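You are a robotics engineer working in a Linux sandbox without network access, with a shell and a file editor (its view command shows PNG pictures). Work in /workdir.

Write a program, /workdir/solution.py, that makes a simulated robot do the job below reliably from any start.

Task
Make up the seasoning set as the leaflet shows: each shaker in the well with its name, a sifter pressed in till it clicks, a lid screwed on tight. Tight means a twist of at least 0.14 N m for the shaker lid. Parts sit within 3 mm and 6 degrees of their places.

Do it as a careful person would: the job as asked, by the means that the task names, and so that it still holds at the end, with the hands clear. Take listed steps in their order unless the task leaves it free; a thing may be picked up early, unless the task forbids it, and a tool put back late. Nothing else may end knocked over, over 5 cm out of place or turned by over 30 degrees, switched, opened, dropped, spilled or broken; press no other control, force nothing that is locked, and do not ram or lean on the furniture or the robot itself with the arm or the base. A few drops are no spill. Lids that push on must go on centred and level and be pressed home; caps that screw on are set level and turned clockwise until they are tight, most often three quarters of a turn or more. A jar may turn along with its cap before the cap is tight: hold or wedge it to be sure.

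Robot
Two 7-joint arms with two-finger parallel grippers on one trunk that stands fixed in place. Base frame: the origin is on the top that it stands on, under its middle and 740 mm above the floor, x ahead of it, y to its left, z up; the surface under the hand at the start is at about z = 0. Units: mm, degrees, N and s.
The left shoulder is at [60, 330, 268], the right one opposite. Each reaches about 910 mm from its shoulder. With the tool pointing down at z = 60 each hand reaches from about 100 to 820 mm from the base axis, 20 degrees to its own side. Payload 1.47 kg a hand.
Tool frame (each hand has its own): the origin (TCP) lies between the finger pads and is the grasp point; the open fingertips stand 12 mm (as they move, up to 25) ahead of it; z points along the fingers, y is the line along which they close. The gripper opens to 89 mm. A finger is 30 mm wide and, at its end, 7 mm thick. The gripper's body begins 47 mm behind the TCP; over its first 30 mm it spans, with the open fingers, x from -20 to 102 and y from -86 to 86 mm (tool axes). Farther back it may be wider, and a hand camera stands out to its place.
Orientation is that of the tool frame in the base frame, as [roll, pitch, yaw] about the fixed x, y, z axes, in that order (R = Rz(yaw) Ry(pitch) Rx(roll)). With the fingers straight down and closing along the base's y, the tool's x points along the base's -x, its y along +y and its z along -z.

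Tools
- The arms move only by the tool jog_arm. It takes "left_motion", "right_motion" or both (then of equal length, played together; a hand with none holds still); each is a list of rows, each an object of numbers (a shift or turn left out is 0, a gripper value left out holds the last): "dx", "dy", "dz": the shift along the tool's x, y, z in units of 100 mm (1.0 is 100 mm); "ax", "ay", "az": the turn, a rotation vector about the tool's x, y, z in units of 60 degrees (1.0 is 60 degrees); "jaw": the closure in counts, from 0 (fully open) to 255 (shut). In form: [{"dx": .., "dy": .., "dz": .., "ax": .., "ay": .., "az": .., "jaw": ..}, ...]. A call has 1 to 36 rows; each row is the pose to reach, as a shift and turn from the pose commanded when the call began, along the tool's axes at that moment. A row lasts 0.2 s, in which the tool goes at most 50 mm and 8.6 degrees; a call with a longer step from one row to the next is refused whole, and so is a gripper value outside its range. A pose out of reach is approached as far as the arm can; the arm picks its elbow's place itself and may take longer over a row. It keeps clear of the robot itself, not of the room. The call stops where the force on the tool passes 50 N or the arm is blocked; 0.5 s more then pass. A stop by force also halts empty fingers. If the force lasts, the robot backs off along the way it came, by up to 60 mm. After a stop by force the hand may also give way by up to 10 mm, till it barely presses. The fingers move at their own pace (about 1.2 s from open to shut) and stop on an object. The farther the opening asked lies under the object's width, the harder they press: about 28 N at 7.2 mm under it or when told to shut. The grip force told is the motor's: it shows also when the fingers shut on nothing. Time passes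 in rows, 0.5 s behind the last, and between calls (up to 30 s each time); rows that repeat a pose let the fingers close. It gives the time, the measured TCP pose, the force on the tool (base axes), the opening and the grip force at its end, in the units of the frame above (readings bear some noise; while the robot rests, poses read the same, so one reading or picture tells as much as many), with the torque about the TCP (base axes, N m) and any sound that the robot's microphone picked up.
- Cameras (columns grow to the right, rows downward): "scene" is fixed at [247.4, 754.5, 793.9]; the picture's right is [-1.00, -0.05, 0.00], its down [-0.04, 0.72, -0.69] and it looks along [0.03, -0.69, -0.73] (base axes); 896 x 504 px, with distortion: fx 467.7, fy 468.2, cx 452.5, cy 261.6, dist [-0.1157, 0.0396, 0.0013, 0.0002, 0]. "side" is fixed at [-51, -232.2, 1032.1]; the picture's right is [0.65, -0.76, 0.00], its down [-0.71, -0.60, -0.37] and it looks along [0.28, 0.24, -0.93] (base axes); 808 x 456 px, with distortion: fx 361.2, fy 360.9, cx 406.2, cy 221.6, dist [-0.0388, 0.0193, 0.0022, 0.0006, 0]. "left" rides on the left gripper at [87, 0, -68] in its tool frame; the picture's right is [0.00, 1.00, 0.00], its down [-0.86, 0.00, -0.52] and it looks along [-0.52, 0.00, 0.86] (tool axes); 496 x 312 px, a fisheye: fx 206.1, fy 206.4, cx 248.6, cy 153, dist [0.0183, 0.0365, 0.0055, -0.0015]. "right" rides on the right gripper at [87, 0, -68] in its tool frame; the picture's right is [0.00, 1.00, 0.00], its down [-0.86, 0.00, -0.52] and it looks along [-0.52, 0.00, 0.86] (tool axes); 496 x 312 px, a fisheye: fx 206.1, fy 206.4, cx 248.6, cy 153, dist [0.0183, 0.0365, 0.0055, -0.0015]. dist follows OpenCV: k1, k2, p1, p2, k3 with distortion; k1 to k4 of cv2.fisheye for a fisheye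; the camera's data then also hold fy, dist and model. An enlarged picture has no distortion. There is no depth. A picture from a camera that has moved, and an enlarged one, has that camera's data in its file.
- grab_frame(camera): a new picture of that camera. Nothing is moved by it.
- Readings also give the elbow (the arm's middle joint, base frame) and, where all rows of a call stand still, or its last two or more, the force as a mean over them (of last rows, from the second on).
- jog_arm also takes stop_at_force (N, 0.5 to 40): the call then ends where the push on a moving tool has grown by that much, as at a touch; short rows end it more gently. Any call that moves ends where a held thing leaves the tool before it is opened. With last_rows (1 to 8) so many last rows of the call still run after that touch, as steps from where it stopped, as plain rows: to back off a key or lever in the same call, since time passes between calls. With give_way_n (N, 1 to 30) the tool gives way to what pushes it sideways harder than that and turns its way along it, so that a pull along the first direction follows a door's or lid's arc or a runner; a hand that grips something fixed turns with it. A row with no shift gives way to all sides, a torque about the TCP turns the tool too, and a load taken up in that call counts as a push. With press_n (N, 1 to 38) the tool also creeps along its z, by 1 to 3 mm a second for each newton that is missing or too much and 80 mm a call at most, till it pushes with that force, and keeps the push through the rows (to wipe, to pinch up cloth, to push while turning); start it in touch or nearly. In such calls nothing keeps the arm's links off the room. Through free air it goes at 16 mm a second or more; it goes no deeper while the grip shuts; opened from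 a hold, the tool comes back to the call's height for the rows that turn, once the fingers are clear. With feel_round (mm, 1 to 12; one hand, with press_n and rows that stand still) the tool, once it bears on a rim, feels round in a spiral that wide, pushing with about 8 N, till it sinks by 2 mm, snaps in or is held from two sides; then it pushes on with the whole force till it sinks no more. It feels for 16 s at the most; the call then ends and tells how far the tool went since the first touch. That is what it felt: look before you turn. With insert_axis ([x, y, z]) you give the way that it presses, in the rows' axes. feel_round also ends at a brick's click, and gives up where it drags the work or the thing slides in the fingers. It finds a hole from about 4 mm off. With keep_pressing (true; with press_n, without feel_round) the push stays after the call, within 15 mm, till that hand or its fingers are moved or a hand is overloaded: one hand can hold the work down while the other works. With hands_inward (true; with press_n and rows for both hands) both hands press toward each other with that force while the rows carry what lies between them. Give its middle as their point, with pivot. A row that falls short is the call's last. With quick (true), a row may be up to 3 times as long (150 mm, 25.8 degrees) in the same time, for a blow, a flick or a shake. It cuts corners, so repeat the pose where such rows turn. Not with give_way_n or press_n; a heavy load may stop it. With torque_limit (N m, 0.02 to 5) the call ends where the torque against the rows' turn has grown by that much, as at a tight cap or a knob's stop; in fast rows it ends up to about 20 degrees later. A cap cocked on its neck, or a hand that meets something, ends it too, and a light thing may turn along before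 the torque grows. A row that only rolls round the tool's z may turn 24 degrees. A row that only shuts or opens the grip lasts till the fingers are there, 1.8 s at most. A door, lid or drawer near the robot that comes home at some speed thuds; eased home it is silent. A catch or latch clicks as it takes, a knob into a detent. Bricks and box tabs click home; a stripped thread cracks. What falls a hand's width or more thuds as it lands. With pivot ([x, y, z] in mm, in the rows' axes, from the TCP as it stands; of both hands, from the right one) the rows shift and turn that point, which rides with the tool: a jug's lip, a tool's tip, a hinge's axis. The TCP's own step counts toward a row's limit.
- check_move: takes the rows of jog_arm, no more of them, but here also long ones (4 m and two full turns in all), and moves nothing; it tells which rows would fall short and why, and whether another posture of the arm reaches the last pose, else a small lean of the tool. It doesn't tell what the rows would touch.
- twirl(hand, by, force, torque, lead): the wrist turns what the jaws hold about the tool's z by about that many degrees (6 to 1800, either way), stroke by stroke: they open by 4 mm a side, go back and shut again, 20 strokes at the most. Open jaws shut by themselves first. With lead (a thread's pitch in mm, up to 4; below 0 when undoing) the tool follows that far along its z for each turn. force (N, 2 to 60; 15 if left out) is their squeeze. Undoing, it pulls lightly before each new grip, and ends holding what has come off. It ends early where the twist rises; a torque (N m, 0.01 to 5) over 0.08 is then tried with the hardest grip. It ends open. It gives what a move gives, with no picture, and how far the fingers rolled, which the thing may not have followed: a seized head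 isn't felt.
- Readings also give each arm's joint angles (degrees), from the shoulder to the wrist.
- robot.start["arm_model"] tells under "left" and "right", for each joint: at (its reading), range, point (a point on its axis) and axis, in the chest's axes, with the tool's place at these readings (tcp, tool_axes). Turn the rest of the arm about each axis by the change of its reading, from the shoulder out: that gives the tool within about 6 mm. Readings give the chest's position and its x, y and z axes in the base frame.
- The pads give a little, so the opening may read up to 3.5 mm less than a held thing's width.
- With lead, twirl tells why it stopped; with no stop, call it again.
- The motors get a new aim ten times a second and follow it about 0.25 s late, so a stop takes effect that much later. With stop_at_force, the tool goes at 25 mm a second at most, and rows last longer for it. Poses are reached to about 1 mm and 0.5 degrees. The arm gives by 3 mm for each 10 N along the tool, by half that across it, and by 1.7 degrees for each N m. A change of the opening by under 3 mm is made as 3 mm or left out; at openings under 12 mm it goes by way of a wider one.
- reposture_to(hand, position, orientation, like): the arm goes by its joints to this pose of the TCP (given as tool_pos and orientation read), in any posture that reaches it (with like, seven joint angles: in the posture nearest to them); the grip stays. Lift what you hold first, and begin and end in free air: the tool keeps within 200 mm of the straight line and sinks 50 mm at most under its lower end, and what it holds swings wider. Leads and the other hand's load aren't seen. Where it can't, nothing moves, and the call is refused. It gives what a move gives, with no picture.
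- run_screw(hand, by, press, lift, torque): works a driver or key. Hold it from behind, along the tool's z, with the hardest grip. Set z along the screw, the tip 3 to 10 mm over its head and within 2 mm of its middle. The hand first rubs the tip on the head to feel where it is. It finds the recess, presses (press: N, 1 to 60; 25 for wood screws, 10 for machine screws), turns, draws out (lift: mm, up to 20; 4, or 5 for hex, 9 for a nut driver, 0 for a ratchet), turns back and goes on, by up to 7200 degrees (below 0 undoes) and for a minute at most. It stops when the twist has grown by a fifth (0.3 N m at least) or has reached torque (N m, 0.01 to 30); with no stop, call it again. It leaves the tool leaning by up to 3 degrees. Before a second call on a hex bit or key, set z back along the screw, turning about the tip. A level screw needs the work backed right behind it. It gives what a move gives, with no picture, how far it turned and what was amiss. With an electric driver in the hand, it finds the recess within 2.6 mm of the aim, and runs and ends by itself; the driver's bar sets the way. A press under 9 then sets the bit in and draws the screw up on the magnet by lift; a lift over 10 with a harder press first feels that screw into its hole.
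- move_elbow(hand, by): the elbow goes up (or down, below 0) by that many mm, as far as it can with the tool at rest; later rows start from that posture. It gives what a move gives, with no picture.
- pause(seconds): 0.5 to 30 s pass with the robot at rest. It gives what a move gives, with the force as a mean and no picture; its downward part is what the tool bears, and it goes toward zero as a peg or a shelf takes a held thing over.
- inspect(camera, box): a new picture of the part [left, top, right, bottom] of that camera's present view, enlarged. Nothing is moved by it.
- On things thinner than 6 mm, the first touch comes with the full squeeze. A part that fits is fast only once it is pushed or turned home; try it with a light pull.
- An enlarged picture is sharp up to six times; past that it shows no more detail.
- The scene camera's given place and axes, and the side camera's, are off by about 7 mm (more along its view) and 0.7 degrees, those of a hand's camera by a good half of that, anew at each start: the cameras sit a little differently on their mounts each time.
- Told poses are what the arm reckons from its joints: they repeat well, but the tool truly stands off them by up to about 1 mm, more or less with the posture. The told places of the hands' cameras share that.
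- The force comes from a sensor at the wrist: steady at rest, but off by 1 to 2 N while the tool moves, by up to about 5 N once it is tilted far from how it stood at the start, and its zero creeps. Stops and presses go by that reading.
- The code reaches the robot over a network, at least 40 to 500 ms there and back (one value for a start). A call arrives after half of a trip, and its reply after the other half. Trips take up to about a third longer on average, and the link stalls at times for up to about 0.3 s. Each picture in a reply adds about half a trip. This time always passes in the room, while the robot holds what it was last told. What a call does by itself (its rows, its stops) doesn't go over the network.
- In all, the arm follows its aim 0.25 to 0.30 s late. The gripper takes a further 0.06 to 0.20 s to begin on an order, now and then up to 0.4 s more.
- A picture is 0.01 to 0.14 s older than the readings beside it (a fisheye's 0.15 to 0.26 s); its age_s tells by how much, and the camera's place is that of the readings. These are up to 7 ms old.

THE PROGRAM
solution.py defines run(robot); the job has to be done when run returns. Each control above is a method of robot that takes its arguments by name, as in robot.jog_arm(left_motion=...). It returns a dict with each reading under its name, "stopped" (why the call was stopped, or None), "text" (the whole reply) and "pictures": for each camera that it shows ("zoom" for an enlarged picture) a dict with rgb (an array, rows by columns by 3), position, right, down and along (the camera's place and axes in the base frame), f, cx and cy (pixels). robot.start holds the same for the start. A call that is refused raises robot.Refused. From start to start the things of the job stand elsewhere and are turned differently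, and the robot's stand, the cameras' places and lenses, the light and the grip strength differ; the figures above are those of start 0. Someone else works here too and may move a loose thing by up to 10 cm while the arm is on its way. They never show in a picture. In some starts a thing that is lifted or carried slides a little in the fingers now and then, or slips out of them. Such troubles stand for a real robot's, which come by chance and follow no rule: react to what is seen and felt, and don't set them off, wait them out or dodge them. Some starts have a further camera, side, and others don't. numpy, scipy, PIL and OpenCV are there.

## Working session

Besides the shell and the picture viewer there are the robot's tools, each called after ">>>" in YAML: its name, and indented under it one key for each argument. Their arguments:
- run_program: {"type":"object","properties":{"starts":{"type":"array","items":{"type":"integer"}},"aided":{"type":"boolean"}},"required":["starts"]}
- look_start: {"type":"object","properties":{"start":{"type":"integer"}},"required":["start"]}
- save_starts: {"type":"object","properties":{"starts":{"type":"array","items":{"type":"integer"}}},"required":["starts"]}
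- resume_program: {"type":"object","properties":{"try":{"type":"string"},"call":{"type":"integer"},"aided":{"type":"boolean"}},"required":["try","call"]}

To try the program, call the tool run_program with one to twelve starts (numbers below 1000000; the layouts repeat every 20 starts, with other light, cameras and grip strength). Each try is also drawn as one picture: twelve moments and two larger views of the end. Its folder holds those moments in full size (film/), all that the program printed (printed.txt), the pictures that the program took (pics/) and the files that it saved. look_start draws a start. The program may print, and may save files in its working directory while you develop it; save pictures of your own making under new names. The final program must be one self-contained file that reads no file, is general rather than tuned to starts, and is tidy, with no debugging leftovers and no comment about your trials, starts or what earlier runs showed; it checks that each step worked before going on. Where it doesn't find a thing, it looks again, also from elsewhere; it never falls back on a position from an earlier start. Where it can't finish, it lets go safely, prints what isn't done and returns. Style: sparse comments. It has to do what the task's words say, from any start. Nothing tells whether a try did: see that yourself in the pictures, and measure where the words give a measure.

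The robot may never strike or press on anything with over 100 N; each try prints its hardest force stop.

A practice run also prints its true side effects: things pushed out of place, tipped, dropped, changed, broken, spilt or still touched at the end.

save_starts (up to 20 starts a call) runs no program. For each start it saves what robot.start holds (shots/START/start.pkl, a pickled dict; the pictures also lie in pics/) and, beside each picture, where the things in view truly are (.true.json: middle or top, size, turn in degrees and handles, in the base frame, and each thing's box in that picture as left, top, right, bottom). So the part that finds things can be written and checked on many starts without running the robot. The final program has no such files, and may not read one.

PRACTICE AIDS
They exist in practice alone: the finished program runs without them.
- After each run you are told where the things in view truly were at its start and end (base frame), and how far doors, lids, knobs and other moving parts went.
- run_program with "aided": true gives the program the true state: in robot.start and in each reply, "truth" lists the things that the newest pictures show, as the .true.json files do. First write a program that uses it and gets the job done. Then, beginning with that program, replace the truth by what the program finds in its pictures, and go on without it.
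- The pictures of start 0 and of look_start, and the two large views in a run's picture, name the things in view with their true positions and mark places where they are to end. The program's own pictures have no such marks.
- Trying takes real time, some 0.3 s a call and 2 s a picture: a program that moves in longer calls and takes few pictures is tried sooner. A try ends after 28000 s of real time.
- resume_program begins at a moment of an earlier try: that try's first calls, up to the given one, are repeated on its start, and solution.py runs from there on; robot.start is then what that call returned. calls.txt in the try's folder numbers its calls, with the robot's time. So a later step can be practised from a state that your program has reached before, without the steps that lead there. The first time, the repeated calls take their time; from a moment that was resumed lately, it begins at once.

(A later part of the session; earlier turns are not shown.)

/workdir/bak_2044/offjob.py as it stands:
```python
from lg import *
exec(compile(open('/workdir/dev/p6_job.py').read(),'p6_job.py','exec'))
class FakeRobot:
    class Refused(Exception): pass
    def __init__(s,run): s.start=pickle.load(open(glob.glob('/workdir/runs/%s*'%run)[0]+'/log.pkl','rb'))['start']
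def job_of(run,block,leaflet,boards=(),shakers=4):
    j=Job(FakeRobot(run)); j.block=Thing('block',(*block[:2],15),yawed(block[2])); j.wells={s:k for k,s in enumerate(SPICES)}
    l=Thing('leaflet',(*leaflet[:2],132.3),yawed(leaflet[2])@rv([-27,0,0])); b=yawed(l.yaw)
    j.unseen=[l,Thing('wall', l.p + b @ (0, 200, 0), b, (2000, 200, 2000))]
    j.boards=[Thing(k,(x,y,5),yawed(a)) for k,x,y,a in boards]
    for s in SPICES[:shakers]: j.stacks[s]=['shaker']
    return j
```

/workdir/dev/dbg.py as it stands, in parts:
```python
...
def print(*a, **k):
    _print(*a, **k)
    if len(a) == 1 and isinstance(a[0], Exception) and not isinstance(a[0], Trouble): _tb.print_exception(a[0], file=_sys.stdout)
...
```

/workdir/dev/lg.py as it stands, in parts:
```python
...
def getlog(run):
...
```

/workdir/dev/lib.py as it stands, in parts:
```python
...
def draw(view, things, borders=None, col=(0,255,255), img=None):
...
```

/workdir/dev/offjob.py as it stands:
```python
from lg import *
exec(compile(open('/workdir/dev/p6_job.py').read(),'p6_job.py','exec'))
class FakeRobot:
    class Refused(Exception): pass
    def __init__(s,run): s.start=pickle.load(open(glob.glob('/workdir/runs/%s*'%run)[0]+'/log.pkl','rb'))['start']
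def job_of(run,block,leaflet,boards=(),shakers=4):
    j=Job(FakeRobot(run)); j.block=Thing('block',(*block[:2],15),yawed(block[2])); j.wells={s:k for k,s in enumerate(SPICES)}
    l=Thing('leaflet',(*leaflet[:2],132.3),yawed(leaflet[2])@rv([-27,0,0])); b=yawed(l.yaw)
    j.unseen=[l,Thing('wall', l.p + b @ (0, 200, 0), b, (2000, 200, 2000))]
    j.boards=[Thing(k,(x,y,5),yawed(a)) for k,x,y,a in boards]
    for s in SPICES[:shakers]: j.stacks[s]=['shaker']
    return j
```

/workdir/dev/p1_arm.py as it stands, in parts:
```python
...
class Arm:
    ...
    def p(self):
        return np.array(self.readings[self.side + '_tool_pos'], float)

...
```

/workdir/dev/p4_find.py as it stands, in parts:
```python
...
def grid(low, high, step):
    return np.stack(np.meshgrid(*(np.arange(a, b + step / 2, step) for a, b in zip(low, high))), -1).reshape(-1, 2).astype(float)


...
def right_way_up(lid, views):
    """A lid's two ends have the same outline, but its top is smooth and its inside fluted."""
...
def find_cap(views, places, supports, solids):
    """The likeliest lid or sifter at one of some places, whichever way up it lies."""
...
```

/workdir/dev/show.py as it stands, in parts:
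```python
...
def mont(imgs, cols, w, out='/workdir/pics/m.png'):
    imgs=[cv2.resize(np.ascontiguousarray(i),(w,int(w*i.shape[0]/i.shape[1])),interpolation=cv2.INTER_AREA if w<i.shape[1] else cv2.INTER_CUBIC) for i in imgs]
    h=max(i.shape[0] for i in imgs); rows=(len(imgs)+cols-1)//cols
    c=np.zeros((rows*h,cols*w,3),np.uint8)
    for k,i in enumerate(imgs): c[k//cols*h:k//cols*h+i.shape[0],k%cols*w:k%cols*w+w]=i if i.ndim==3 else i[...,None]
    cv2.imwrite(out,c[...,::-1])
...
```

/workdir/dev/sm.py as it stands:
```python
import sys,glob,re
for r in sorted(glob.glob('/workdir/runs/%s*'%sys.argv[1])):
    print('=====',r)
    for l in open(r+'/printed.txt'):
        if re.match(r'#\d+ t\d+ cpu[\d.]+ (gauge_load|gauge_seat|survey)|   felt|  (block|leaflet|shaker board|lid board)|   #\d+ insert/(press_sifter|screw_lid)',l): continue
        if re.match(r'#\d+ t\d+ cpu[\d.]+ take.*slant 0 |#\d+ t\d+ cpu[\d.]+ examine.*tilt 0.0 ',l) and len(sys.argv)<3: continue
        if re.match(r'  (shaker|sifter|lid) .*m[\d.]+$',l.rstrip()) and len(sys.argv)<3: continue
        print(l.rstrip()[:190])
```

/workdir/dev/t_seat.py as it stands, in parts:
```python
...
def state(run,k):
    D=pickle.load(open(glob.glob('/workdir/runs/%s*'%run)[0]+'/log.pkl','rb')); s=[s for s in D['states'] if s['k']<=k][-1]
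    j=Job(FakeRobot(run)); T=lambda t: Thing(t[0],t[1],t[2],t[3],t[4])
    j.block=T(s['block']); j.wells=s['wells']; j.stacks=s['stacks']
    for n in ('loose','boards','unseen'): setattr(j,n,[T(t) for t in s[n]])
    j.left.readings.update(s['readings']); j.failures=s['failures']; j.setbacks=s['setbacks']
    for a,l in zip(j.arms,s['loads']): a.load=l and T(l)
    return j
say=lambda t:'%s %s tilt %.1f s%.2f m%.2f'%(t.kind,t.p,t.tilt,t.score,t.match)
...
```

>>> run_program:
  starts: [201,205,212,213]
  aided: true

```text
start 201: the program ran to its end; ended at 1608 s after 777 calls; force stops 0; side effects: none; picture: runs/020_start201/film.png
truly, at the start (base frame, mm): seasoning block middle [261.0, 155.0, 15.0], turned -97.0 degrees; garlic shaker middle [341.0, 502.0, 46.0], turned -113.0 degrees; paprika shaker middle [276.0, 481.0, 46.0], turned 95.0 degrees; basil shaker middle [397.0, 396.0, 21.0], turned -76.0 degrees; pepper shaker middle [277.0, 359.0, 46.0], turned 16.0 degrees; sifter middle [203.0, -93.0, 16.0], turned 90.0 degrees; sifter middle [42.0, -217.0, 6.0], turned -22.0 degrees; sifter middle [299.0, -104.0, 16.0], turned 85.0 degrees; sifter middle [275.0, -165.0, 16.0], turned 90.0 degrees; shaker lid middle [207.0, -261.0, 20.0], turned -29.0 degrees; shaker lid middle [304.0, -264.0, 20.0], turned -179.0 degrees; shaker lid middle [377.0, -55.0, 16.0], turned 34.0 degrees; shaker lid middle [372.0, -192.0, 20.0], turned 44.0 degrees; seasoning set leaflet middle [527.0, 160.0, 133.0], turned -90.0 degrees; lid board middle [275.0, -165.0, 5.0], turned -90.0 degrees; shaker board middle [256.0, 433.0, 5.0], turned -87.0 degrees
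truly, at the end (base frame, mm): seasoning block middle [261.0, 155.0, 15.0], turned -97.0 degrees; garlic shaker middle [287.0, 265.0, 46.0], turned -7.0 degrees; paprika shaker middle [278.0, 190.0, 46.0], turned -96.0 degrees; basil shaker middle [268.0, 116.0, 46.0], turned -7.0 degrees; pepper shaker middle [259.0, 42.0, 46.0], turned -6.0 degrees; sifter middle [287.0, 265.0, 81.0], turned -112.0 degrees; sifter middle [259.0, 42.0, 81.0], turned 53.0 degrees; sifter middle [268.0, 116.0, 81.0], turned 54.0 degrees; sifter middle [278.0, 190.0, 81.0], turned 174.0 degrees; shaker lid middle [287.0, 265.0, 80.0], turned -62.0 degrees; shaker lid middle [268.0, 116.0, 80.0], turned 129.0 degrees; shaker lid middle [259.0, 42.0, 80.0], turned -6.0 degrees; shaker lid middle [278.0, 190.0, 80.0], turned 44.0 degrees; basil plant middle [575.0, -461.0, 125.0], turned -90.0 degrees; shaker board middle [256.0, 433.0, 5.0], turned -87.0 degrees; lid board middle [275.0, -165.0, 5.0], turned -90.0 degrees
 truth shaker lid d=[ 0.3 -1.9  0.8] tilt 0 yaw -52.0
#627 t1236 cpu0.1 gauge_seat: basil [269.1 113.6  80. ] head 173
   felt down to [268.8 113.7  86.5] short of goal [-0.2  0.   9.5] F [-0.5, 0.0, 1.2]  | truth shaker lid d=[ 0.8 -1.3  0.5] tilt 0 yaw -52.0
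   #633 insert/screw_lid twirl [268.3 115.5  99.8] w 60.7 the twist at the wrist rose to the torque asked for ['fingers rolled: 535.0', 'strokes: 5']
#633 t1289 cpu0.0 done: basil lid
#641 t1301 cpu1.4 examine: right lid [376.4 -56.5  15.7] tilt 155.2 yaw 86.0 s1.18 m0.50 | truth shaker lid d=[-0.6 -1.5 -0.3] tilt 20 yaw 34.0
#657 t1332 cpu0.0 take: left p [375.8 -55.2  32.4] head -127 slant 25 w 40.9 seen m0.78 load [ 5.9  0.  15.8] lean [ -0. 130.]
#665 t1351 cpu0.6 put_down: lid [ 350.  -105.5   31. ] tilt 90.0 yaw -90.0 s0.00 m0.00 slant 40
#674 t1366 cpu1.8 examine: left lid [ 349.7 -104.7   32.2] tilt 90.0 yaw 90.9 s0.79 m0.78 | truth shaker lid d=[0.7 1.3 1.2] tilt 90 yaw 90.0
#683 t1386 cpu0.0 take: left p [ 328.1 -103.8   43.9] head -179 slant 30 w 40.3 seen m0.67 load [-9.9 -0.  19.1] lean [ 0. 60.]
#691 t1405 cpu1.0 put_down: lid [ 335.1 -120.    20. ] tilt 0.0 yaw -15.0 s0.00 m0.00 slant 60
#706 t1433 cpu1.5 examine: right lid [ 337.7 -122.3   20.7] tilt 0.0 yaw -0.3 s0.00 m0.90 | truth shaker lid d=[-0.3 -2.3  0.7] tilt 0 yaw -15.0
the fingers did not get round the lid
the lid is not where it was thought to be
#727 t1472 cpu7.7 seek: lid swept False
  lid [ 276.4 -100.4   20. ] tilt 1.0 yaw -2.8 s0.86 m0.65 | truth shaker lid d=[ 0.4 -1.4  0. ] tilt 0 yaw -10.0
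  lid [ 338.5 -285.3   24.8] tilt 90.5 yaw -177.5 s0.77 m0.66 | truth shaker lid d=[  62.5 -186.3    4.8] tilt 0 yaw -10.0
#740 t1501 cpu1.4 examine: left lid [277.3 -97.2  20.2] tilt 0.0 yaw -10.7 s0.00 m0.86 | truth shaker lid d=[1.3 1.8 0.2] tilt 0 yaw -10.0
#756 t1532 cpu0.0 take: right p [ 275.8 -101.    38.8] head -11 slant 0 w 41.9 seen m0.93 load [ 0.1 -0.  18.7] lean [0. 0.]
#761 t1541 cpu0.7 gauge_load: load [-0.1 -1.6 18.2] lean [-0.3 -0.3] | truth shaker lid d=[ 0.1 -2.   0.6] tilt 0 yaw 173.0
#762 t1541 cpu0.1 gauge_seat: pepper [260.2  39.6  80. ] head 173
   felt down to [260.   39.5  86.8] short of goal [-0.1 -0.2  9.8] F [-0.6, 0.1, 0.9]  | truth shaker lid d=[ 0.  -1.5  0.8] tilt 0 yaw 173.0
   #772 insert/screw_lid twirl [258.9  41.6  99.5] w 62.7 the twist at the wrist rose to the torque asked for ['fingers rolled: 544.0', 'strokes: 5']
#772 t1599 cpu0.0 done: pepper lid
calls 777 pictures 115 real 849 cpu 119

start 205: the program ran to its end; ended at 1141 s after 696 calls; force stops 0; side effects: none; picture: runs/020_start205/film.png
truly, at the start (base frame, mm): seasoning block middle [323.0, 193.0, 15.0], turned -92.0 degrees; garlic shaker middle [367.0, 577.0, 46.0], turned 110.0 degrees; paprika shaker middle [284.0, 526.0, 46.0], turned 76.0 degrees; basil shaker middle [363.0, 439.0, 46.0], turned -89.0 degrees; pepper shaker middle [294.0, 460.0, 46.0], turned 118.0 degrees; sifter middle [218.0, 73.0, 6.0], turned -38.0 degrees; sifter middle [114.0, -216.0, 6.0], turned -176.0 degrees; sifter middle [427.0, -169.0, 16.0], turned -169.0 degrees; sifter middle [325.0, -33.0, 16.0], turned -71.0 degrees; shaker lid middle [257.0, -156.0, 20.0], turned -89.0 degrees; shaker lid middle [319.0, -218.0, 20.0], turned 161.0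 degrees; shaker lid middle [430.0, 0.0, 16.0], turned 170.0 degrees; shaker lid middle [397.0, -115.0, 20.0], turned 90.0 degrees; seasoning set leaflet middle [566.0, 260.0, 133.0], turned -86.0 degrees; lid board middle [325.0, -115.0, 5.0], turned -90.0 degrees; shaker board middle [319.0, 487.0, 5.0], turned -92.0 degrees
truly, at the end (base frame, mm): seasoning block middle [323.0, 193.0, 15.0], turned -92.0 degrees; garlic shaker middle [331.0, 80.0, 46.0], turned 90.0 degrees; paprika shaker middle [336.0, 230.0, 46.0], turned -3.0 degrees; basil shaker middle [334.0, 154.0, 46.0], turned -92.0 degrees; pepper shaker middle [339.0, 304.0, 46.0], turned 178.0 degrees; sifter middle [334.0, 154.0, 81.0], turned -17.0 degrees; sifter middle [336.0, 230.0, 81.0], turned 177.0 degrees; sifter middle [339.0, 304.0, 81.0], turned -168.0 degrees; sifter middle [331.0, 80.0, 81.0], turned 61.0 degrees; shaker lid middle [334.0, 154.0, 80.0], turned -48.0 degrees; shaker lid middle [336.0, 230.0, 80.0], turned -125.0 degrees; shaker lid middle [339.0, 304.0, 80.0], turned 66.0 degrees; shaker lid middle [331.0, 80.0, 80.0], turned 83.0 degrees; shaker board middle [319.0, 487.0, 5.0], turned -92.0 degrees; basil plant middle [625.0, -411.0, 125.0], turned -90.0 degrees; lid board middle [325.0, -115.0, 5.0], turned -90.0 degrees
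| truth shaker lid d=[ 0.8 -1.6  0.1] tilt 0 yaw 56.0
#556 t812 cpu0.1 gauge_seat: paprika [337.5 227.4  80. ] head 178
   felt down to [337.5 227.2  86.2] short of goal [-0.  -0.2  9.2] F [0.5, 1.0, 0.5]  | truth shaker lid d=[ 0.5 -1.8  0.2] tilt 0 yaw 56.0
   #561 insert/screw_lid twirl [336.8 229.4 100.2] w 62.9 the twist at the wrist rose to the torque asked for ['fingers rolled: 538.0', 'strokes: 5']
#561 t861 cpu0.0 done: paprika lid
#579 t885 cpu1.5 examine: left lid [ 257.9 -155.2   21. ] tilt 0.0 yaw 138.5 s0.00 m0.85 | truth shaker lid d=[0.9 0.8 1. ] tilt 0 yaw -89.0
#588 t902 cpu0.0 take: left p [ 258.9 -154.8   40.3] head 138 slant 0 w 40.7 seen m0.70 load [ 0.2 -0.  19.2] lean [0. 0.]
#595 t912 cpu0.7 gauge_load: load [ 0.1 -0.9 19.8] lean [-0.1 -0.1] | truth shaker lid d=[0.1 0.4 1. ] tilt 0 yaw 131.0
#596 t912 cpu0.1 gauge_seat: basil [334.2 154.6  80. ] head -2
   felt down to [333.9 154.6  86.4] short of goal [-0.3  0.   9.4] F [0.2, 1.0, 0.6]  | truth shaker lid d=[-0.1  0.6  0.4] tilt 0 yaw 131.0
   #606 insert/screw_lid twirl [334.1 154.9 100.4] w 60.8 the twist at the wrist rose to the torque asked for ['fingers rolled: 545.0', 'strokes: 5']
#606 t966 cpu0.0 done: basil lid
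#614 t977 cpu1.4 examine: left lid [430.4   0.8  17.1] tilt 17.8 yaw 74.5 s1.25 m0.93 | truth shaker lid d=[0.4 0.8 1.1] tilt 18 yaw 170.0
the lid has been moved
the lid is not where it was thought to be
#637 t1009 cpu8.9 seek: lid swept False
  lid [487.6  -0.1  10.4] tilt 1.1 yaw -145.4 s0.76 m0.53 | truth shaker lid d=[0.6 0.9 0.4] tilt 0 yaw 163.0
  lid [354.9 117.2  56.8] tilt 78.1 yaw 128.5 s0.50 m0.34 | truth shaker lid d=[ 20.9 -36.8 -23.2] tilt 0 yaw -48.0
#658 t1047 cpu1.7 examine: right lid [487.2  -2.8  10.5] tilt 0.0 yaw -10.5 s0.00 m0.91 | truth shaker lid d=[ 0.2 -1.8  0.5] tilt 0 yaw 163.0
#674 t1072 cpu0.0 take: left p [487.6   0.6  29.7] head -85 slant 0 w 41.6 seen m0.91 load [ 0.   0.  19.1] lean [0. 0.]
#681 t1081 cpu0.7 gauge_load: load [ 1.2 -0.8 19.1] lean [-0.1 -0.3] | truth shaker lid d=[-0.3  1.2  0.9] tilt 0 yaw -113.0
#682 t1081 cpu0.1 gauge_seat: pepper [339.4 305.3  80. ] head -2
   felt down to [339.8 305.5  86.5] short of goal [0.4 0.2 9.5] F [0.2, 0.8, 0.9]  | truth shaker lid d=[0.8 0.5 0.5] tilt 0 yaw -113.0
   #692 insert/screw_lid twirl [339.7 304.1 100.1] w 62.0 the twist at the wrist rose to the torque asked for ['fingers rolled: 525.0', 'strokes: 5']
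#692 t1134 cpu0.0 done: pepper lid
calls 696 pictures 103 real 646 cpu 97

start 212: the program ran to its end; ended at 1243 s after 710 calls; force stops 0; side effects: none; picture: runs/020_start212/film.png
truly, at the start (base frame, mm): seasoning block middle [319.0, 53.0, 15.0], turned -88.0 degrees; garlic shaker middle [383.0, 406.0, 46.0], turned 80.0 degrees; paprika shaker middle [472.0, 244.0, 29.0], turned 89.0 degrees; basil shaker middle [364.0, 330.0, 46.0], turned 82.0 degrees; pepper shaker middle [279.0, 252.0, 46.0], turned 123.0 degrees; sifter middle [253.0, -193.0, 16.0], turned 90.0 degrees; sifter middle [253.0, -265.0, 16.0], turned 90.0 degrees; sifter middle [346.0, -149.0, 12.0], turned -168.0 degrees; sifter middle [326.0, -362.0, 16.0], turned 1.0 degrees; shaker lid middle [188.0, -308.0, 10.0], turned -109.0 degrees; shaker lid middle [414.0, -334.0, 20.0], turned 45.0 degrees; shaker lid middle [419.0, -237.0, 20.0], turned 54.0 degrees; shaker lid middle [334.0, -295.0, 20.0], turned -152.0 degrees; seasoning set leaflet middle [582.0, 44.0, 133.0], turned -95.0 degrees; lid board middle [325.0, -265.0, 5.0], turned -90.0 degrees; shaker board middle [320.0, 330.0, 5.0], turned -90.0 degrees
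truly, at the end (base frame, mm): seasoning block middle [319.0, 53.0, 15.0], turned -88.0 degrees; garlic shaker middle [326.0, 166.0, 46.0], turned 3.0 degrees; paprika shaker middle [330.0, 91.0, 46.0], turned 92.0 degrees; basil shaker middle [333.0, 16.0, 46.0], turned -87.0 degrees; pepper shaker middle [336.0, -59.0, 46.0], turned -89.0 degrees; sifter middle [326.0, 166.0, 81.0], turned -177.0 degrees; sifter middle [333.0, 16.0, 81.0], turned 153.0 degrees; sifter middle [336.0, -59.0, 81.0], turned 76.0 degrees; sifter middle [330.0, 91.0, 81.0], turned -57.0 degrees; shaker lid middle [336.0, -59.0, 80.0], turned -35.0 degrees; shaker lid middle [330.0, 91.0, 80.0], turned 70.0 degrees; shaker lid middle [326.0, 166.0, 80.0], turned 67.0 degrees; shaker lid middle [333.0, 16.0, 80.0], turned -137.0 degrees; lid board middle [325.0, -265.0, 5.0], turned -90.0 degrees; shaker board middle [320.0, 330.0, 5.0], turned -90.0 degrees; basil plant middle [625.0, -561.0, 125.0], turned -90.0 degrees
. 0.]
#605 t973 cpu0.7 gauge_load: load [ 0.4  1.8 19. ] lean [-0.2 -0. ] | truth shaker lid d=[-0.4  0.7  0.5] tilt 0 yaw -110.0
#606 t973 cpu0.1 gauge_seat: paprika [329.6  92.6  80. ] head -178
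   felt down to [329.8  93.   86.7] short of goal [0.2 0.3 9.7] F [0.0, 0.0, 0.3]  | truth shaker lid d=[-0.2  1.   0.7] tilt 0 yaw -109.0
   #611 insert/screw_lid twirl [329.3  90.5 100.4] w 62.1 the twist at the wrist rose to the torque asked for ['fingers rolled: 554.0', 'strokes: 5']
#611 t1023 cpu0.0 done: paprika lid
#620 t1035 cpu1.5 examine: right lid [ 333.  -293.7   19.9] tilt 0.0 yaw -8.0 s0.00 m0.88 | truth shaker lid d=[-1.   1.3 -0.1] tilt 0 yaw -152.0
#627 t1047 cpu0.0 take: right p [ 332.4 -293.4   39. ] head -8 slant 0 w 41.6 seen m0.90 load [ 0.7  0.  19. ] lean [0. 0.]
#633 t1056 cpu0.7 gauge_load: load [ 1.   1.8 18.8] lean [0.2 0.1] | truth shaker lid d=[-0.8  1.5  0.1] tilt 0 yaw 42.0
#634 t1056 cpu0.1 gauge_seat: basil [332.7  16.9  80. ] head -178
   felt down to [332.8  16.9  86.5] short of goal [ 0.  -0.1  9.5] F [0.2, -0.6, 0.7]  | truth shaker lid d=[-0.2  0.9  0.5] tilt 0 yaw 42.0
   #647 insert/screw_lid twirl [332.8  16.1 100. ] w 62.1 the twist at the wrist rose to the torque asked for ['fingers rolled: 544.0', 'strokes: 5']
#647 t1113 cpu0.0 done: basil lid
#657 t1125 cpu1.5 examine: right lid [ 187.2 -306.6   10.3] tilt 0.0 yaw -8.3 s0.00 m0.86 | truth shaker lid d=[-0.8  1.4  0.3] tilt 0 yaw -109.0
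#666 t1140 cpu0.0 take: right p [ 192.7 -307.1   30.2] head -8 slant 20 w 41.3 seen m0.91 load [ 1.7  0.  20.7] lean [  0. -20.]
#674 t1153 cpu0.3 put_down: lid [ 350.5 -254.5   20. ] tilt 0.0 yaw 60.0 s0.00 m0.00 slant 20
#680 t1160 cpu1.4 examine: right lid [ 350.2 -252.7   19.9] tilt 0.0 yaw -3.2 s0.00 m0.82 | truth shaker lid d=[-0.8  1.3 -0.1] tilt 0 yaw -42.0
#687 t1172 cpu0.0 take: right p [ 350.6 -252.8   38.7] head -3 slant 0 w 41.3 seen m0.95 load [-0.1  0.  18.7] lean [0. 0.]
#692 t1181 cpu0.8 gauge_load: load [ 0.4  1.7 18.5] lean [-0.2 -0. ] | truth shaker lid d=[-0.6  0.9  0.2] tilt 0 yaw 143.0
#693 t1181 cpu0.1 gauge_seat: pepper [335.8 -57.6  80. ] head -178
   felt down to [335.5 -57.6  86.3] short of goal [-0.3  0.1  9.3] F [0.1, -0.3, 0.5]  | truth shaker lid d=[-0.5  1.4  0.3] tilt 0 yaw 143.0
   #705 insert/screw_lid twirl [335.  -59.4  99.4] w 62.1 the twist at the wrist rose to the torque asked for ['fingers rolled: 529.0', 'strokes: 5']
#705 t1237 cpu0.0 done: pepper lid
calls 710 pictures 107 real 700 cpu 100

start 213: the program ran to its end; ended at 1351 s after 824 calls; force stops 0; side effects: none; picture: runs/020_start213/film.png
truly, at the start (base frame, mm): seasoning block middle [259.0, 155.0, 15.0], turned -93.0 degrees; garlic shaker middle [417.0, 511.0, 21.0], turned 93.0 degrees; paprika shaker middle [203.0, 575.0, 21.0], turned 0.0 degrees; basil shaker middle [299.0, 354.0, 46.0], turned 113.0 degrees; pepper shaker middle [259.0, 464.0, 46.0], turned -101.0 degrees; sifter middle [80.0, 10.0, 6.0], turned -82.0 degrees; sifter middle [203.0, -165.0, 16.0], turned 90.0 degrees; sifter middle [292.0, -78.0, 16.0], turned -77.0 degrees; sifter middle [285.0, -142.0, 16.0], turned -134.0 degrees; shaker lid middle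 [169.0, -241.0, 20.0], turned -156.0 degrees; shaker lid middle [271.0, -254.0, 20.0], turned 161.0 degrees; shaker lid middle [378.0, -80.0, 20.0], turned 80.0 degrees; shaker lid middle [362.0, -214.0, 20.0], turned 100.0 degrees; seasoning set leaflet middle [513.0, 228.0, 133.0], turned -83.0 degrees; lid board middle [275.0, -165.0, 5.0], turned -90.0 degrees; shaker board middle [270.0, 430.0, 5.0], turned -90.0 degrees
truly, at the end (base frame, mm): seasoning block middle [259.0, 155.0, 15.0], turned -93.0 degrees; garlic shaker middle [277.0, 266.0, 46.0], turned -93.0 degrees; paprika shaker middle [273.0, 192.0, 46.0], turned 86.0 degrees; basil shaker middle [269.0, 117.0, 46.0], turned -93.0 degrees; pepper shaker middle [264.0, 42.0, 46.0], turned 178.0 degrees; sifter middle [264.0, 42.0, 81.0], turned 118.0 degrees; sifter middle [269.0, 117.0, 81.0], turned 57.0 degrees; sifter middle [273.0, 192.0, 81.0], turned 56.0 degrees; sifter middle [277.0, 266.0, 81.0], turned -3.0 degrees; shaker lid middle [269.0, 117.0, 80.0], turned -91.0 degrees; shaker lid middle [264.0, 42.0, 80.0], turned 64.0 degrees; shaker lid middle [273.0, 192.0, 80.0], turned 6.0 degrees; shaker lid middle [277.0, 266.0, 80.0], turned 131.0 degrees; basil plant middle [575.0, -461.0, 125.0], turned -90.0 degrees; shaker board middle [270.0, 430.0, 5.0], turned -90.0 degrees; lid board middle [275.0, -165.0, 5.0], turned -90.0 degrees
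18.9] lean [0. 0.]
#696 t1041 cpu0.8 gauge_load: load [-1.   0.9 19.4] lean [0.1 0.2] | truth shaker lid d=[-0.7 -1.2  0.8] tilt 0 yaw -175.0
#697 t1041 cpu0.1 gauge_seat: paprika [272.8 190.5  80. ] head 12
   felt down to [272.8 190.7  86.3] short of goal [0.1 0.2 9.3] F [-0.2, 0.3, 1.0]  | truth shaker lid d=[-0.2 -0.3  0.3] tilt 0 yaw -176.0
   #706 insert/screw_lid twirl [272.9 192.1  99.7] w 62.0 the twist at the wrist rose to the torque asked for ['fingers rolled: 541.0', 'strokes: 5']
#706 t1093 cpu0.0 done: paprika lid
#720 t1113 cpu1.6 examine: right lid [ 169.  -239.3   20.3] tilt 0.0 yaw 10.2 s0.00 m0.86 | truth shaker lid d=[0.  1.7 0.3] tilt 0 yaw -156.0
#728 t1132 cpu0.0 take: right p [ 170.7 -233.7   40.3] head -110 slant 20 w 40.8 seen m0.68 load [-0.7 -0.  20.8] lean [ 0. 20.]
#737 t1151 cpu0.4 put_down: lid [ 275.1 -119.9   20. ] tilt 0.0 yaw -90.0 s0.00 m0.00 slant 20
#751 t1170 cpu1.5 examine: left lid [ 273.6 -120.3   20.1] tilt 0.0 yaw 12.2 s0.00 m0.87 | truth shaker lid d=[-0.4 -1.3  0.1] tilt 0 yaw 104.0
#761 t1187 cpu0.0 take: left p [ 275.5 -120.6   39.3] head 12 slant 0 w 42.0 seen m0.56 load [-0.5 -0.  18.8] lean [0. 0.]
#767 t1194 cpu0.7 gauge_load: load [-1.8  1.  19. ] lean [0.1 0.4] | truth shaker lid d=[ 0.2 -1.5  0.4] tilt 0 yaw 89.0
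#768 t1194 cpu0.1 gauge_seat: basil [268.7 115.2  80. ] head -3
   felt down to [268.8 115.4  86.3] short of goal [0.2 0.1 9.3] F [-0.2, 0.8, 1.0]  | truth shaker lid d=[-0.2 -0.6  0.3] tilt 0 yaw 89.0
   #781 insert/screw_lid twirl [268.5 116.8  99.3] w 62.0 the twist at the wrist rose to the torque asked for ['fingers rolled: 557.0', 'strokes: 5']
#781 t1249 cpu0.0 done: basil lid
#791 t1263 cpu2.2 examine: left lid [ 271.2 -254.3   20.4] tilt 0.0 yaw 95.3 s0.00 m0.82 | truth shaker lid d=[ 0.2 -0.3  0.4] tilt 0 yaw 161.0
#806 t1288 cpu0.0 take: right p [ 271.1 -251.7   39.7] head 95 slant 0 w 41.6 seen m0.89 load [-1.  -0.  19.3] lean [0. 0.]
#812 t1295 cpu0.6 gauge_load: load [-1.7  1.1 19.4] lean [-0.1 -0.1] | truth shaker lid d=[-0.1  1.5  0.2] tilt 0 yaw -117.0
#813 t1295 cpu0.1 gauge_seat: pepper [264.1  43.2  80. ] head 177
   felt down to [264.4  43.   86.3] short of goal [ 0.2 -0.2  9.3] F [-0.5, 0.3, -0.1]  | truth shaker lid d=[0.4 1.  0.3] tilt 0 yaw -117.0
   #819 insert/screw_lid twirl [264.5  42.6 100.3] w 62.0 the twist at the wrist rose to the torque asked for ['fingers rolled: 550.0', 'strokes: 5']
#819 t1344 cpu0.0 done: pepper lid
calls 824 pictures 114 real 753 cpu 104
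```

```bash
cd /workdir/dev; python3 sm.py 020 | grep -v "done:"; python3 - <<'P'
from t_seat import *
L=getlog('020_start201'); j=state('020_start201',641)
pk=[e for e in L[633:657] if e['picture'] is not None]; print([e['k'] for e in pk])
views=[e['view']() for e in pk[:2]]
part=[t for t in j.loose if t.kind=='lid'][0]; print(say(part))
c=find_cap(views, grid(part.p[:2] - 18, part.p[:2] + 18, 3), j.boards+[j.block], j.fixtures); print(say(c)); d=right_way_up(c,views); print(say(d))
mont([draw(v,[]) for v in views]+[draw(pk[2]['view'](),[])]+[draw(v,[c]) for v in views],3,496)
P
```

```text
===== /workdir/runs/020_start201
  doubts
#221 t393 cpu1.1 examine: left basil [397.  397.3  22.1] tilt 90.1 yaw -160.5 s1.00 m0.79 | truth basil shaker d=[-0.   1.3  1.1] tilt 90 yaw -76.0
#236 t424 cpu0.2 put_down: basil [409.7 464.7  21. ] tilt 90.0 yaw -60.0 s0.00 m0.00 slant 0
#243 t436 cpu1.3 examine: left basil [410.3 465.5  21.3] tilt 89.7 yaw 125.7 s1.17 m0.98 | truth basil shaker d=[0.3 1.5 0.3] tilt 90 yaw 30.0
#252 t456 cpu0.0 take: left p [407.1 470.5  31. ] head 120 slant 30 w 41.9 seen m0.76 load [-0.3  0.  11.4] lean [ 0. 60.]
#261 t476 cpu0.9 put_down: basil [410.1 465.2  36. ] tilt 0.0 yaw -90.0 s0.00 m0.00 slant 60
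#442 t817 cpu0.0 take: right p [  48.7 -204.2   27.9] head -112 slant 60 w 33.7 seen m0.91 load [-11.    0.   23.5] lean [ 0. 60.]
#458 t849 cpu1.1 put_down: sifter [ 304.9 -119.4   15.5] tilt 0.0 yaw 150.0 s0.00 m0.00 slant 60
#521 t967 cpu0.0 take: left p [ 212.2 -253.7   39.3] head 52 slant 20 w 41.6 seen m0.89 load [ 0.7  0.  20.3] lean [  0. -20.]
#533 t993 cpu0.9 put_down: lid [ 200. -135.   20.] tilt 0.0 yaw 60.0 s0.00 m0.00 slant 20
#641 t1301 cpu1.4 examine: right lid [376.4 -56.5  15.7] tilt 155.2 yaw 86.0 s1.18 m0.50 | truth shaker lid d=[-0.6 -1.5 -0.3] tilt 20 yaw 34.0
#657 t1332 cpu0.0 take: left p [375.8 -55.2  32.4] head -127 slant 25 w 40.9 seen m0.78 load [ 5.9  0.  15.8] lean [ -0. 130.]
#665 t1351 cpu0.6 put_down: lid [ 350.  -105.5   31. ] tilt 90.0 yaw -90.0 s0.00 m0.00 slant 40
#674 t1366 cpu1.8 examine: left lid [ 349.7 -104.7   32.2] tilt 90.0 yaw 90.9 s0.79 m0.78 | truth shaker lid d=[0.7 1.3 1.2] tilt 90 yaw 90.0
#683 t1386 cpu0.0 take: left p [ 328.1 -103.8   43.9] head -179 slant 30 w 40.3 seen m0.67 load [-9.9 -0.  19.1] lean [ 0. 60.]
#691 t1405 cpu1.0 put_down: lid [ 335.1 -120.    20. ] tilt 0.0 yaw -15.0 s0.00 m0.00 slant 60
the fingers did not get round the lid
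the lid is not where it was thought to be
#727 t1472 cpu7.7 seek: lid swept False
  lid [ 276.4 -100.4   20. ] tilt 1.0 yaw -2.8 s0.86 m0.65 | truth shaker lid d=[ 0.4 -1.4  0. ] tilt 0 yaw -10.0
  lid [ 338.5 -285.3   24.8] tilt 90.5 yaw -177.5 s0.77 m0.66 | truth shaker lid d=[  62.5 -186.3    4.8] tilt 0 yaw -10.0
calls 777 pictures 115 real 849 cpu 119
===== /workdir/runs/020_start205
  doubts
the fingers did not get round the sifter
#357 t495 cpu0.0 take: right p [ 119.9 -212.3   29.7] head 50 slant 20 w 32.3 seen m0.90 load [ 0.9 -0.  24.5] lean [  0. -20.]
#365 t508 cpu0.2 put_down: sifter [170.  -44.9   5.5] tilt 0.0 yaw 45.0 s0.00 m0.00 slant 20
#614 t977 cpu1.4 examine: left lid [430.4   0.8  17.1] tilt 17.8 yaw 74.5 s1.25 m0.93 | truth shaker lid d=[0.4 0.8 1.1] tilt 18 yaw 170.0
the lid has been moved
the lid is not where it was thought to be
#637 t1009 cpu8.9 seek: lid swept False
  lid [487.6  -0.1  10.4] tilt 1.1 yaw -145.4 s0.76 m0.53 | truth shaker lid d=[0.6 0.9 0.4] tilt 0 yaw 163.0
  lid [354.9 117.2  56.8] tilt 78.1 yaw 128.5 s0.50 m0.34 | truth shaker lid d=[ 20.9 -36.8 -23.2] tilt 0 yaw -48.0
calls 696 pictures 103 real 646 cpu 97
===== /workdir/runs/020_start212
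  doubts lid [292.9 191.9  44.5] tilt 16.7 yaw 94.0 s0.47 m0.29
#185 t280 cpu1.0 examine: left paprika [470.9 243.5  31. ] tilt 74.4 yaw -1.0 s1.08 m0.80 | truth paprika shaker d=[-1.1 -0.5  2. ] tilt 74 yaw 89.0
#193 t294 cpu0.0 take: left p [469.8 243.6  42.9] head 179 slant 6 w 41.9 seen m0.99 load [-0.3  0.  12. ] lean [  0. -80.]
#202 t311 cpu0.2 put_down: paprika [440.9 479.9  21. ] tilt 90.0 yaw 30.0 s0.00 m0.00 slant 10
#208 t319 cpu0.9 examine: left paprika [441.3 479.3  22.3] tilt 90.3 yaw 13.9 s1.11 m0.84 | truth paprika shaker d=[ 0.3 -0.7  1.3] tilt 90 yaw -60.0
#218 t339 cpu0.0 take: left p [435.  475.8  32.4] head -150 slant 30 w 41.9 seen m0.77 load [-0.4 -0.  12.2] lean [ 0. 60.]
   !! put_down/go/travel reposture_to reposture_to was refused: it found no way there; nothing moved
   !! put_down/go/travel reposture_to reposture_to was refused: it found no way there; nothing moved
   !! put_down/go/travel reposture_to reposture_to was refused: it found no way there; nothing moved
   !! put_down/go/travel reposture_to reposture_to was refused: it found no way there; nothing moved
#233 t363 cpu1.7 put_down: paprika [439.8 494.8  36. ] tilt 0.0 yaw -120.0 s0.00 m0.00 slant 60
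#448 t681 cpu1.6 examine: left sifter [ 345.4 -149.2   13.3] tilt 43.5 yaw 145.8 s1.31 m0.86 | truth sifter d=[-0.6 -0.2  1.3] tilt 44 yaw -168.0
#459 t699 cpu0.0 take: left p [ 346.2 -137.6   35.7] head -88 slant 24 w 32.3 seen m0.91 load [ 1.1  0.  24.9] lean [  0. -20.]
   !! fetch/glide/call/rest pause the sifter has slipped out of the fingers
   !! fetch/glide jog_arm the sifter has slipped out of the fingers
the sifter has slipped out of the fingers
#476 t723 cpu5.6 seek: sifter swept False
  sifter [ 355.  -146.1   11.8] tilt 35.4 yaw 142.8 s1.22 m0.77 | truth sifter d=[-1.   0.9  0.8] tilt 36 yaw -105.0
  lid [292.2 -47.2  47.5] tilt 67.5 yaw -156.4 s0.96 m0.91 | truth shaker lid d=[-126.8  189.8   27.5] tilt 0 yaw 54.0
  lid [305.7 -20.5  54. ] tilt 104.9 yaw 19.5 s0.50 m0.35 | truth shaker lid d=[-113.3  216.5   34. ] tilt 0 yaw 54.0
#482 t736 cpu1.7 examine: right sifter [ 355.1 -146.6   12.1] tilt 36.5 yaw 143.6 s1.36 m0.86 | truth sifter d=[-0.9  0.4  1.1] tilt 36 yaw -105.0
#498 t764 cpu0.0 take: left p [ 355.7 -138.3   35.1] head -88 slant 17 w 32.3 seen m0.88 load [ 1.9 -0.  24.4] lean [  0. -20.]
#506 t778 cpu0.4 put_down: sifter [ 185.3 -105.2    5.5] tilt 0.0 yaw 165.0 s0.00 m0.00 slant 20
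#666 t1140 cpu0.0 take: right p [ 192.7 -307.1   30.2] head -8 slant 20 w 41.3 seen m0.91 load [ 1.7  0.  20.7] lean [  0. -20.]
#674 t1153 cpu0.3 put_down: lid [ 350.5 -254.5   20. ] tilt 0.0 yaw 60.0 s0.00 m0.00 slant 20
calls 710 pictures 107 real 700 cpu 100
===== /workdir/runs/020_start213
  doubts
#162 t215 cpu1.0 examine: left paprika [202.5 573.8  21.5] tilt 90.3 yaw -57.0 s1.12 m0.81 | truth paprika shaker d=[-0.5 -1.2  0.5] tilt 90 yaw 0.0
#170 t227 cpu0.0 take: left p [202.6 580.5  31.6] head 91 slant 30 w 42.0 seen m0.65 load [-0.5  0.  11.9] lean [ 0. 60.]
#178 t243 cpu0.3 put_down: paprika [305.3 480.   46. ] tilt 0.0 yaw -60.0 s0.00 m0.00 slant 60
#252 t347 cpu1.2 examine: left garlic [416.6 509.8  21.8] tilt 90.4 yaw -166.0 s1.17 m0.99 | truth garlic shaker d=[-0.4 -1.2  0.8] tilt 90 yaw 93.0
#267 t374 cpu0.3 put_down: garlic [424.9 540.4  21. ] tilt 90.0 yaw -120.0 s0.00 m0.00 slant 0
#284 t397 cpu1.4 examine: left garlic [424.9 539.8  21.4] tilt 90.4 yaw -150.0 s1.14 m0.95 | truth garlic shaker d=[-0.1 -1.2  0.4] tilt 90 yaw 150.0
#292 t411 cpu0.0 take: left p [425.1 539.6  33.9] head 60 slant 1 w 42.0 seen m0.66 load [-0.6  0.  12.5] lean [ 0. 90.]
#299 t423 cpu0.2 put_down: garlic [425.4 540.5  21. ] tilt 90.0 yaw -60.0 s0.00 m0.00 slant 0
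#316 t447 cpu1.6 examine: left garlic [424.3 540.8  21.8] tilt 90.2 yaw -103.4 s1.17 m0.99 | truth garlic shaker d=[-0.7 -1.2  0.8] tilt 90 yaw -150.0
#324 t461 cpu0.0 take: left p [420.7 546.4  31.8] head 120 slant 30 w 42.0 seen m0.73 load [-0.4  0.  12.1] lean [ 0. 60.]
#333 t477 cpu0.4 put_down: garlic [425.1 539.8  36. ] tilt 0.0 yaw -90.0 s0.00 m0.00 slant 60
#517 t732 cpu0.0 take: left p [90.6 12.2 29. ] head 23 slant 10 w 32.4 seen m0.89 load [-7.3 -0.  24.5] lean [  0. -10.]
#525 t746 cpu0.2 put_down: sifter [199.9 -90.   15.5] tilt 0.0 yaw -15.0 s0.00 m0.00 slant 10
#572 t807 cpu1.3 examine: left lid [377.8 -80.8  19.1] tilt 180.0 yaw 8.4 s0.00 m0.52 | truth shaker lid d=[-0.2 -0.8 -0.9] tilt 0 yaw 80.0
#584 t824 cpu0.0 take: left p [380.6 -75.4  40.3] head 69 slant 40 w 40.8 seen m0.63 load [ 9.2 -0.  20. ] lean [ -0. 140.]
#594 t841 cpu0.6 put_down: lid [425.  -90.5  21. ] tilt 90.0 yaw -90.0 s0.00 m0.00 slant 50
#652 t966 cpu1.8 examine: left lid [423.9 -90.2  23.4] tilt 90.5 yaw 86.8 s0.92 m0.84 | truth shaker lid d=[-1.1 -1.2  2.4] tilt 90 yaw 90.0
#662 t983 cpu0.0 take: left p [398.5 -89.4  34.7] head -178 slant 31 w 40.8 seen m0.56 load [-10.7   0.   19.7] lean [ 0. 60.]
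#670 t999 cpu0.8 put_down: lid [ 350.2 -119.7   20. ] tilt 0.0 yaw -15.0 s0.00 m0.00 slant 60
#728 t1132 cpu0.0 take: right p [ 170.7 -233.7   40.3] head -110 slant 20 w 40.8 seen m0.68 load [-0.7 -0.  20.8] lean [ 0. 20.]
#737 t1151 cpu0.4 put_down: lid [ 275.1 -119.9   20. ] tilt 0.0 yaw -90.0 s0.00 m0.00 slant 20
calls 824 pictures 114 real 753 cpu 104
[638, 641, 653]
lid [376.78 -56.11  15.88] tilt 18.0 s0.00 m0.00
lid [376.75 -56.62  17.41] tilt 20.3 s1.18 m0.89
lid [376.47 -56.68  16.19] tilt 156.1 s1.18 m0.49
```

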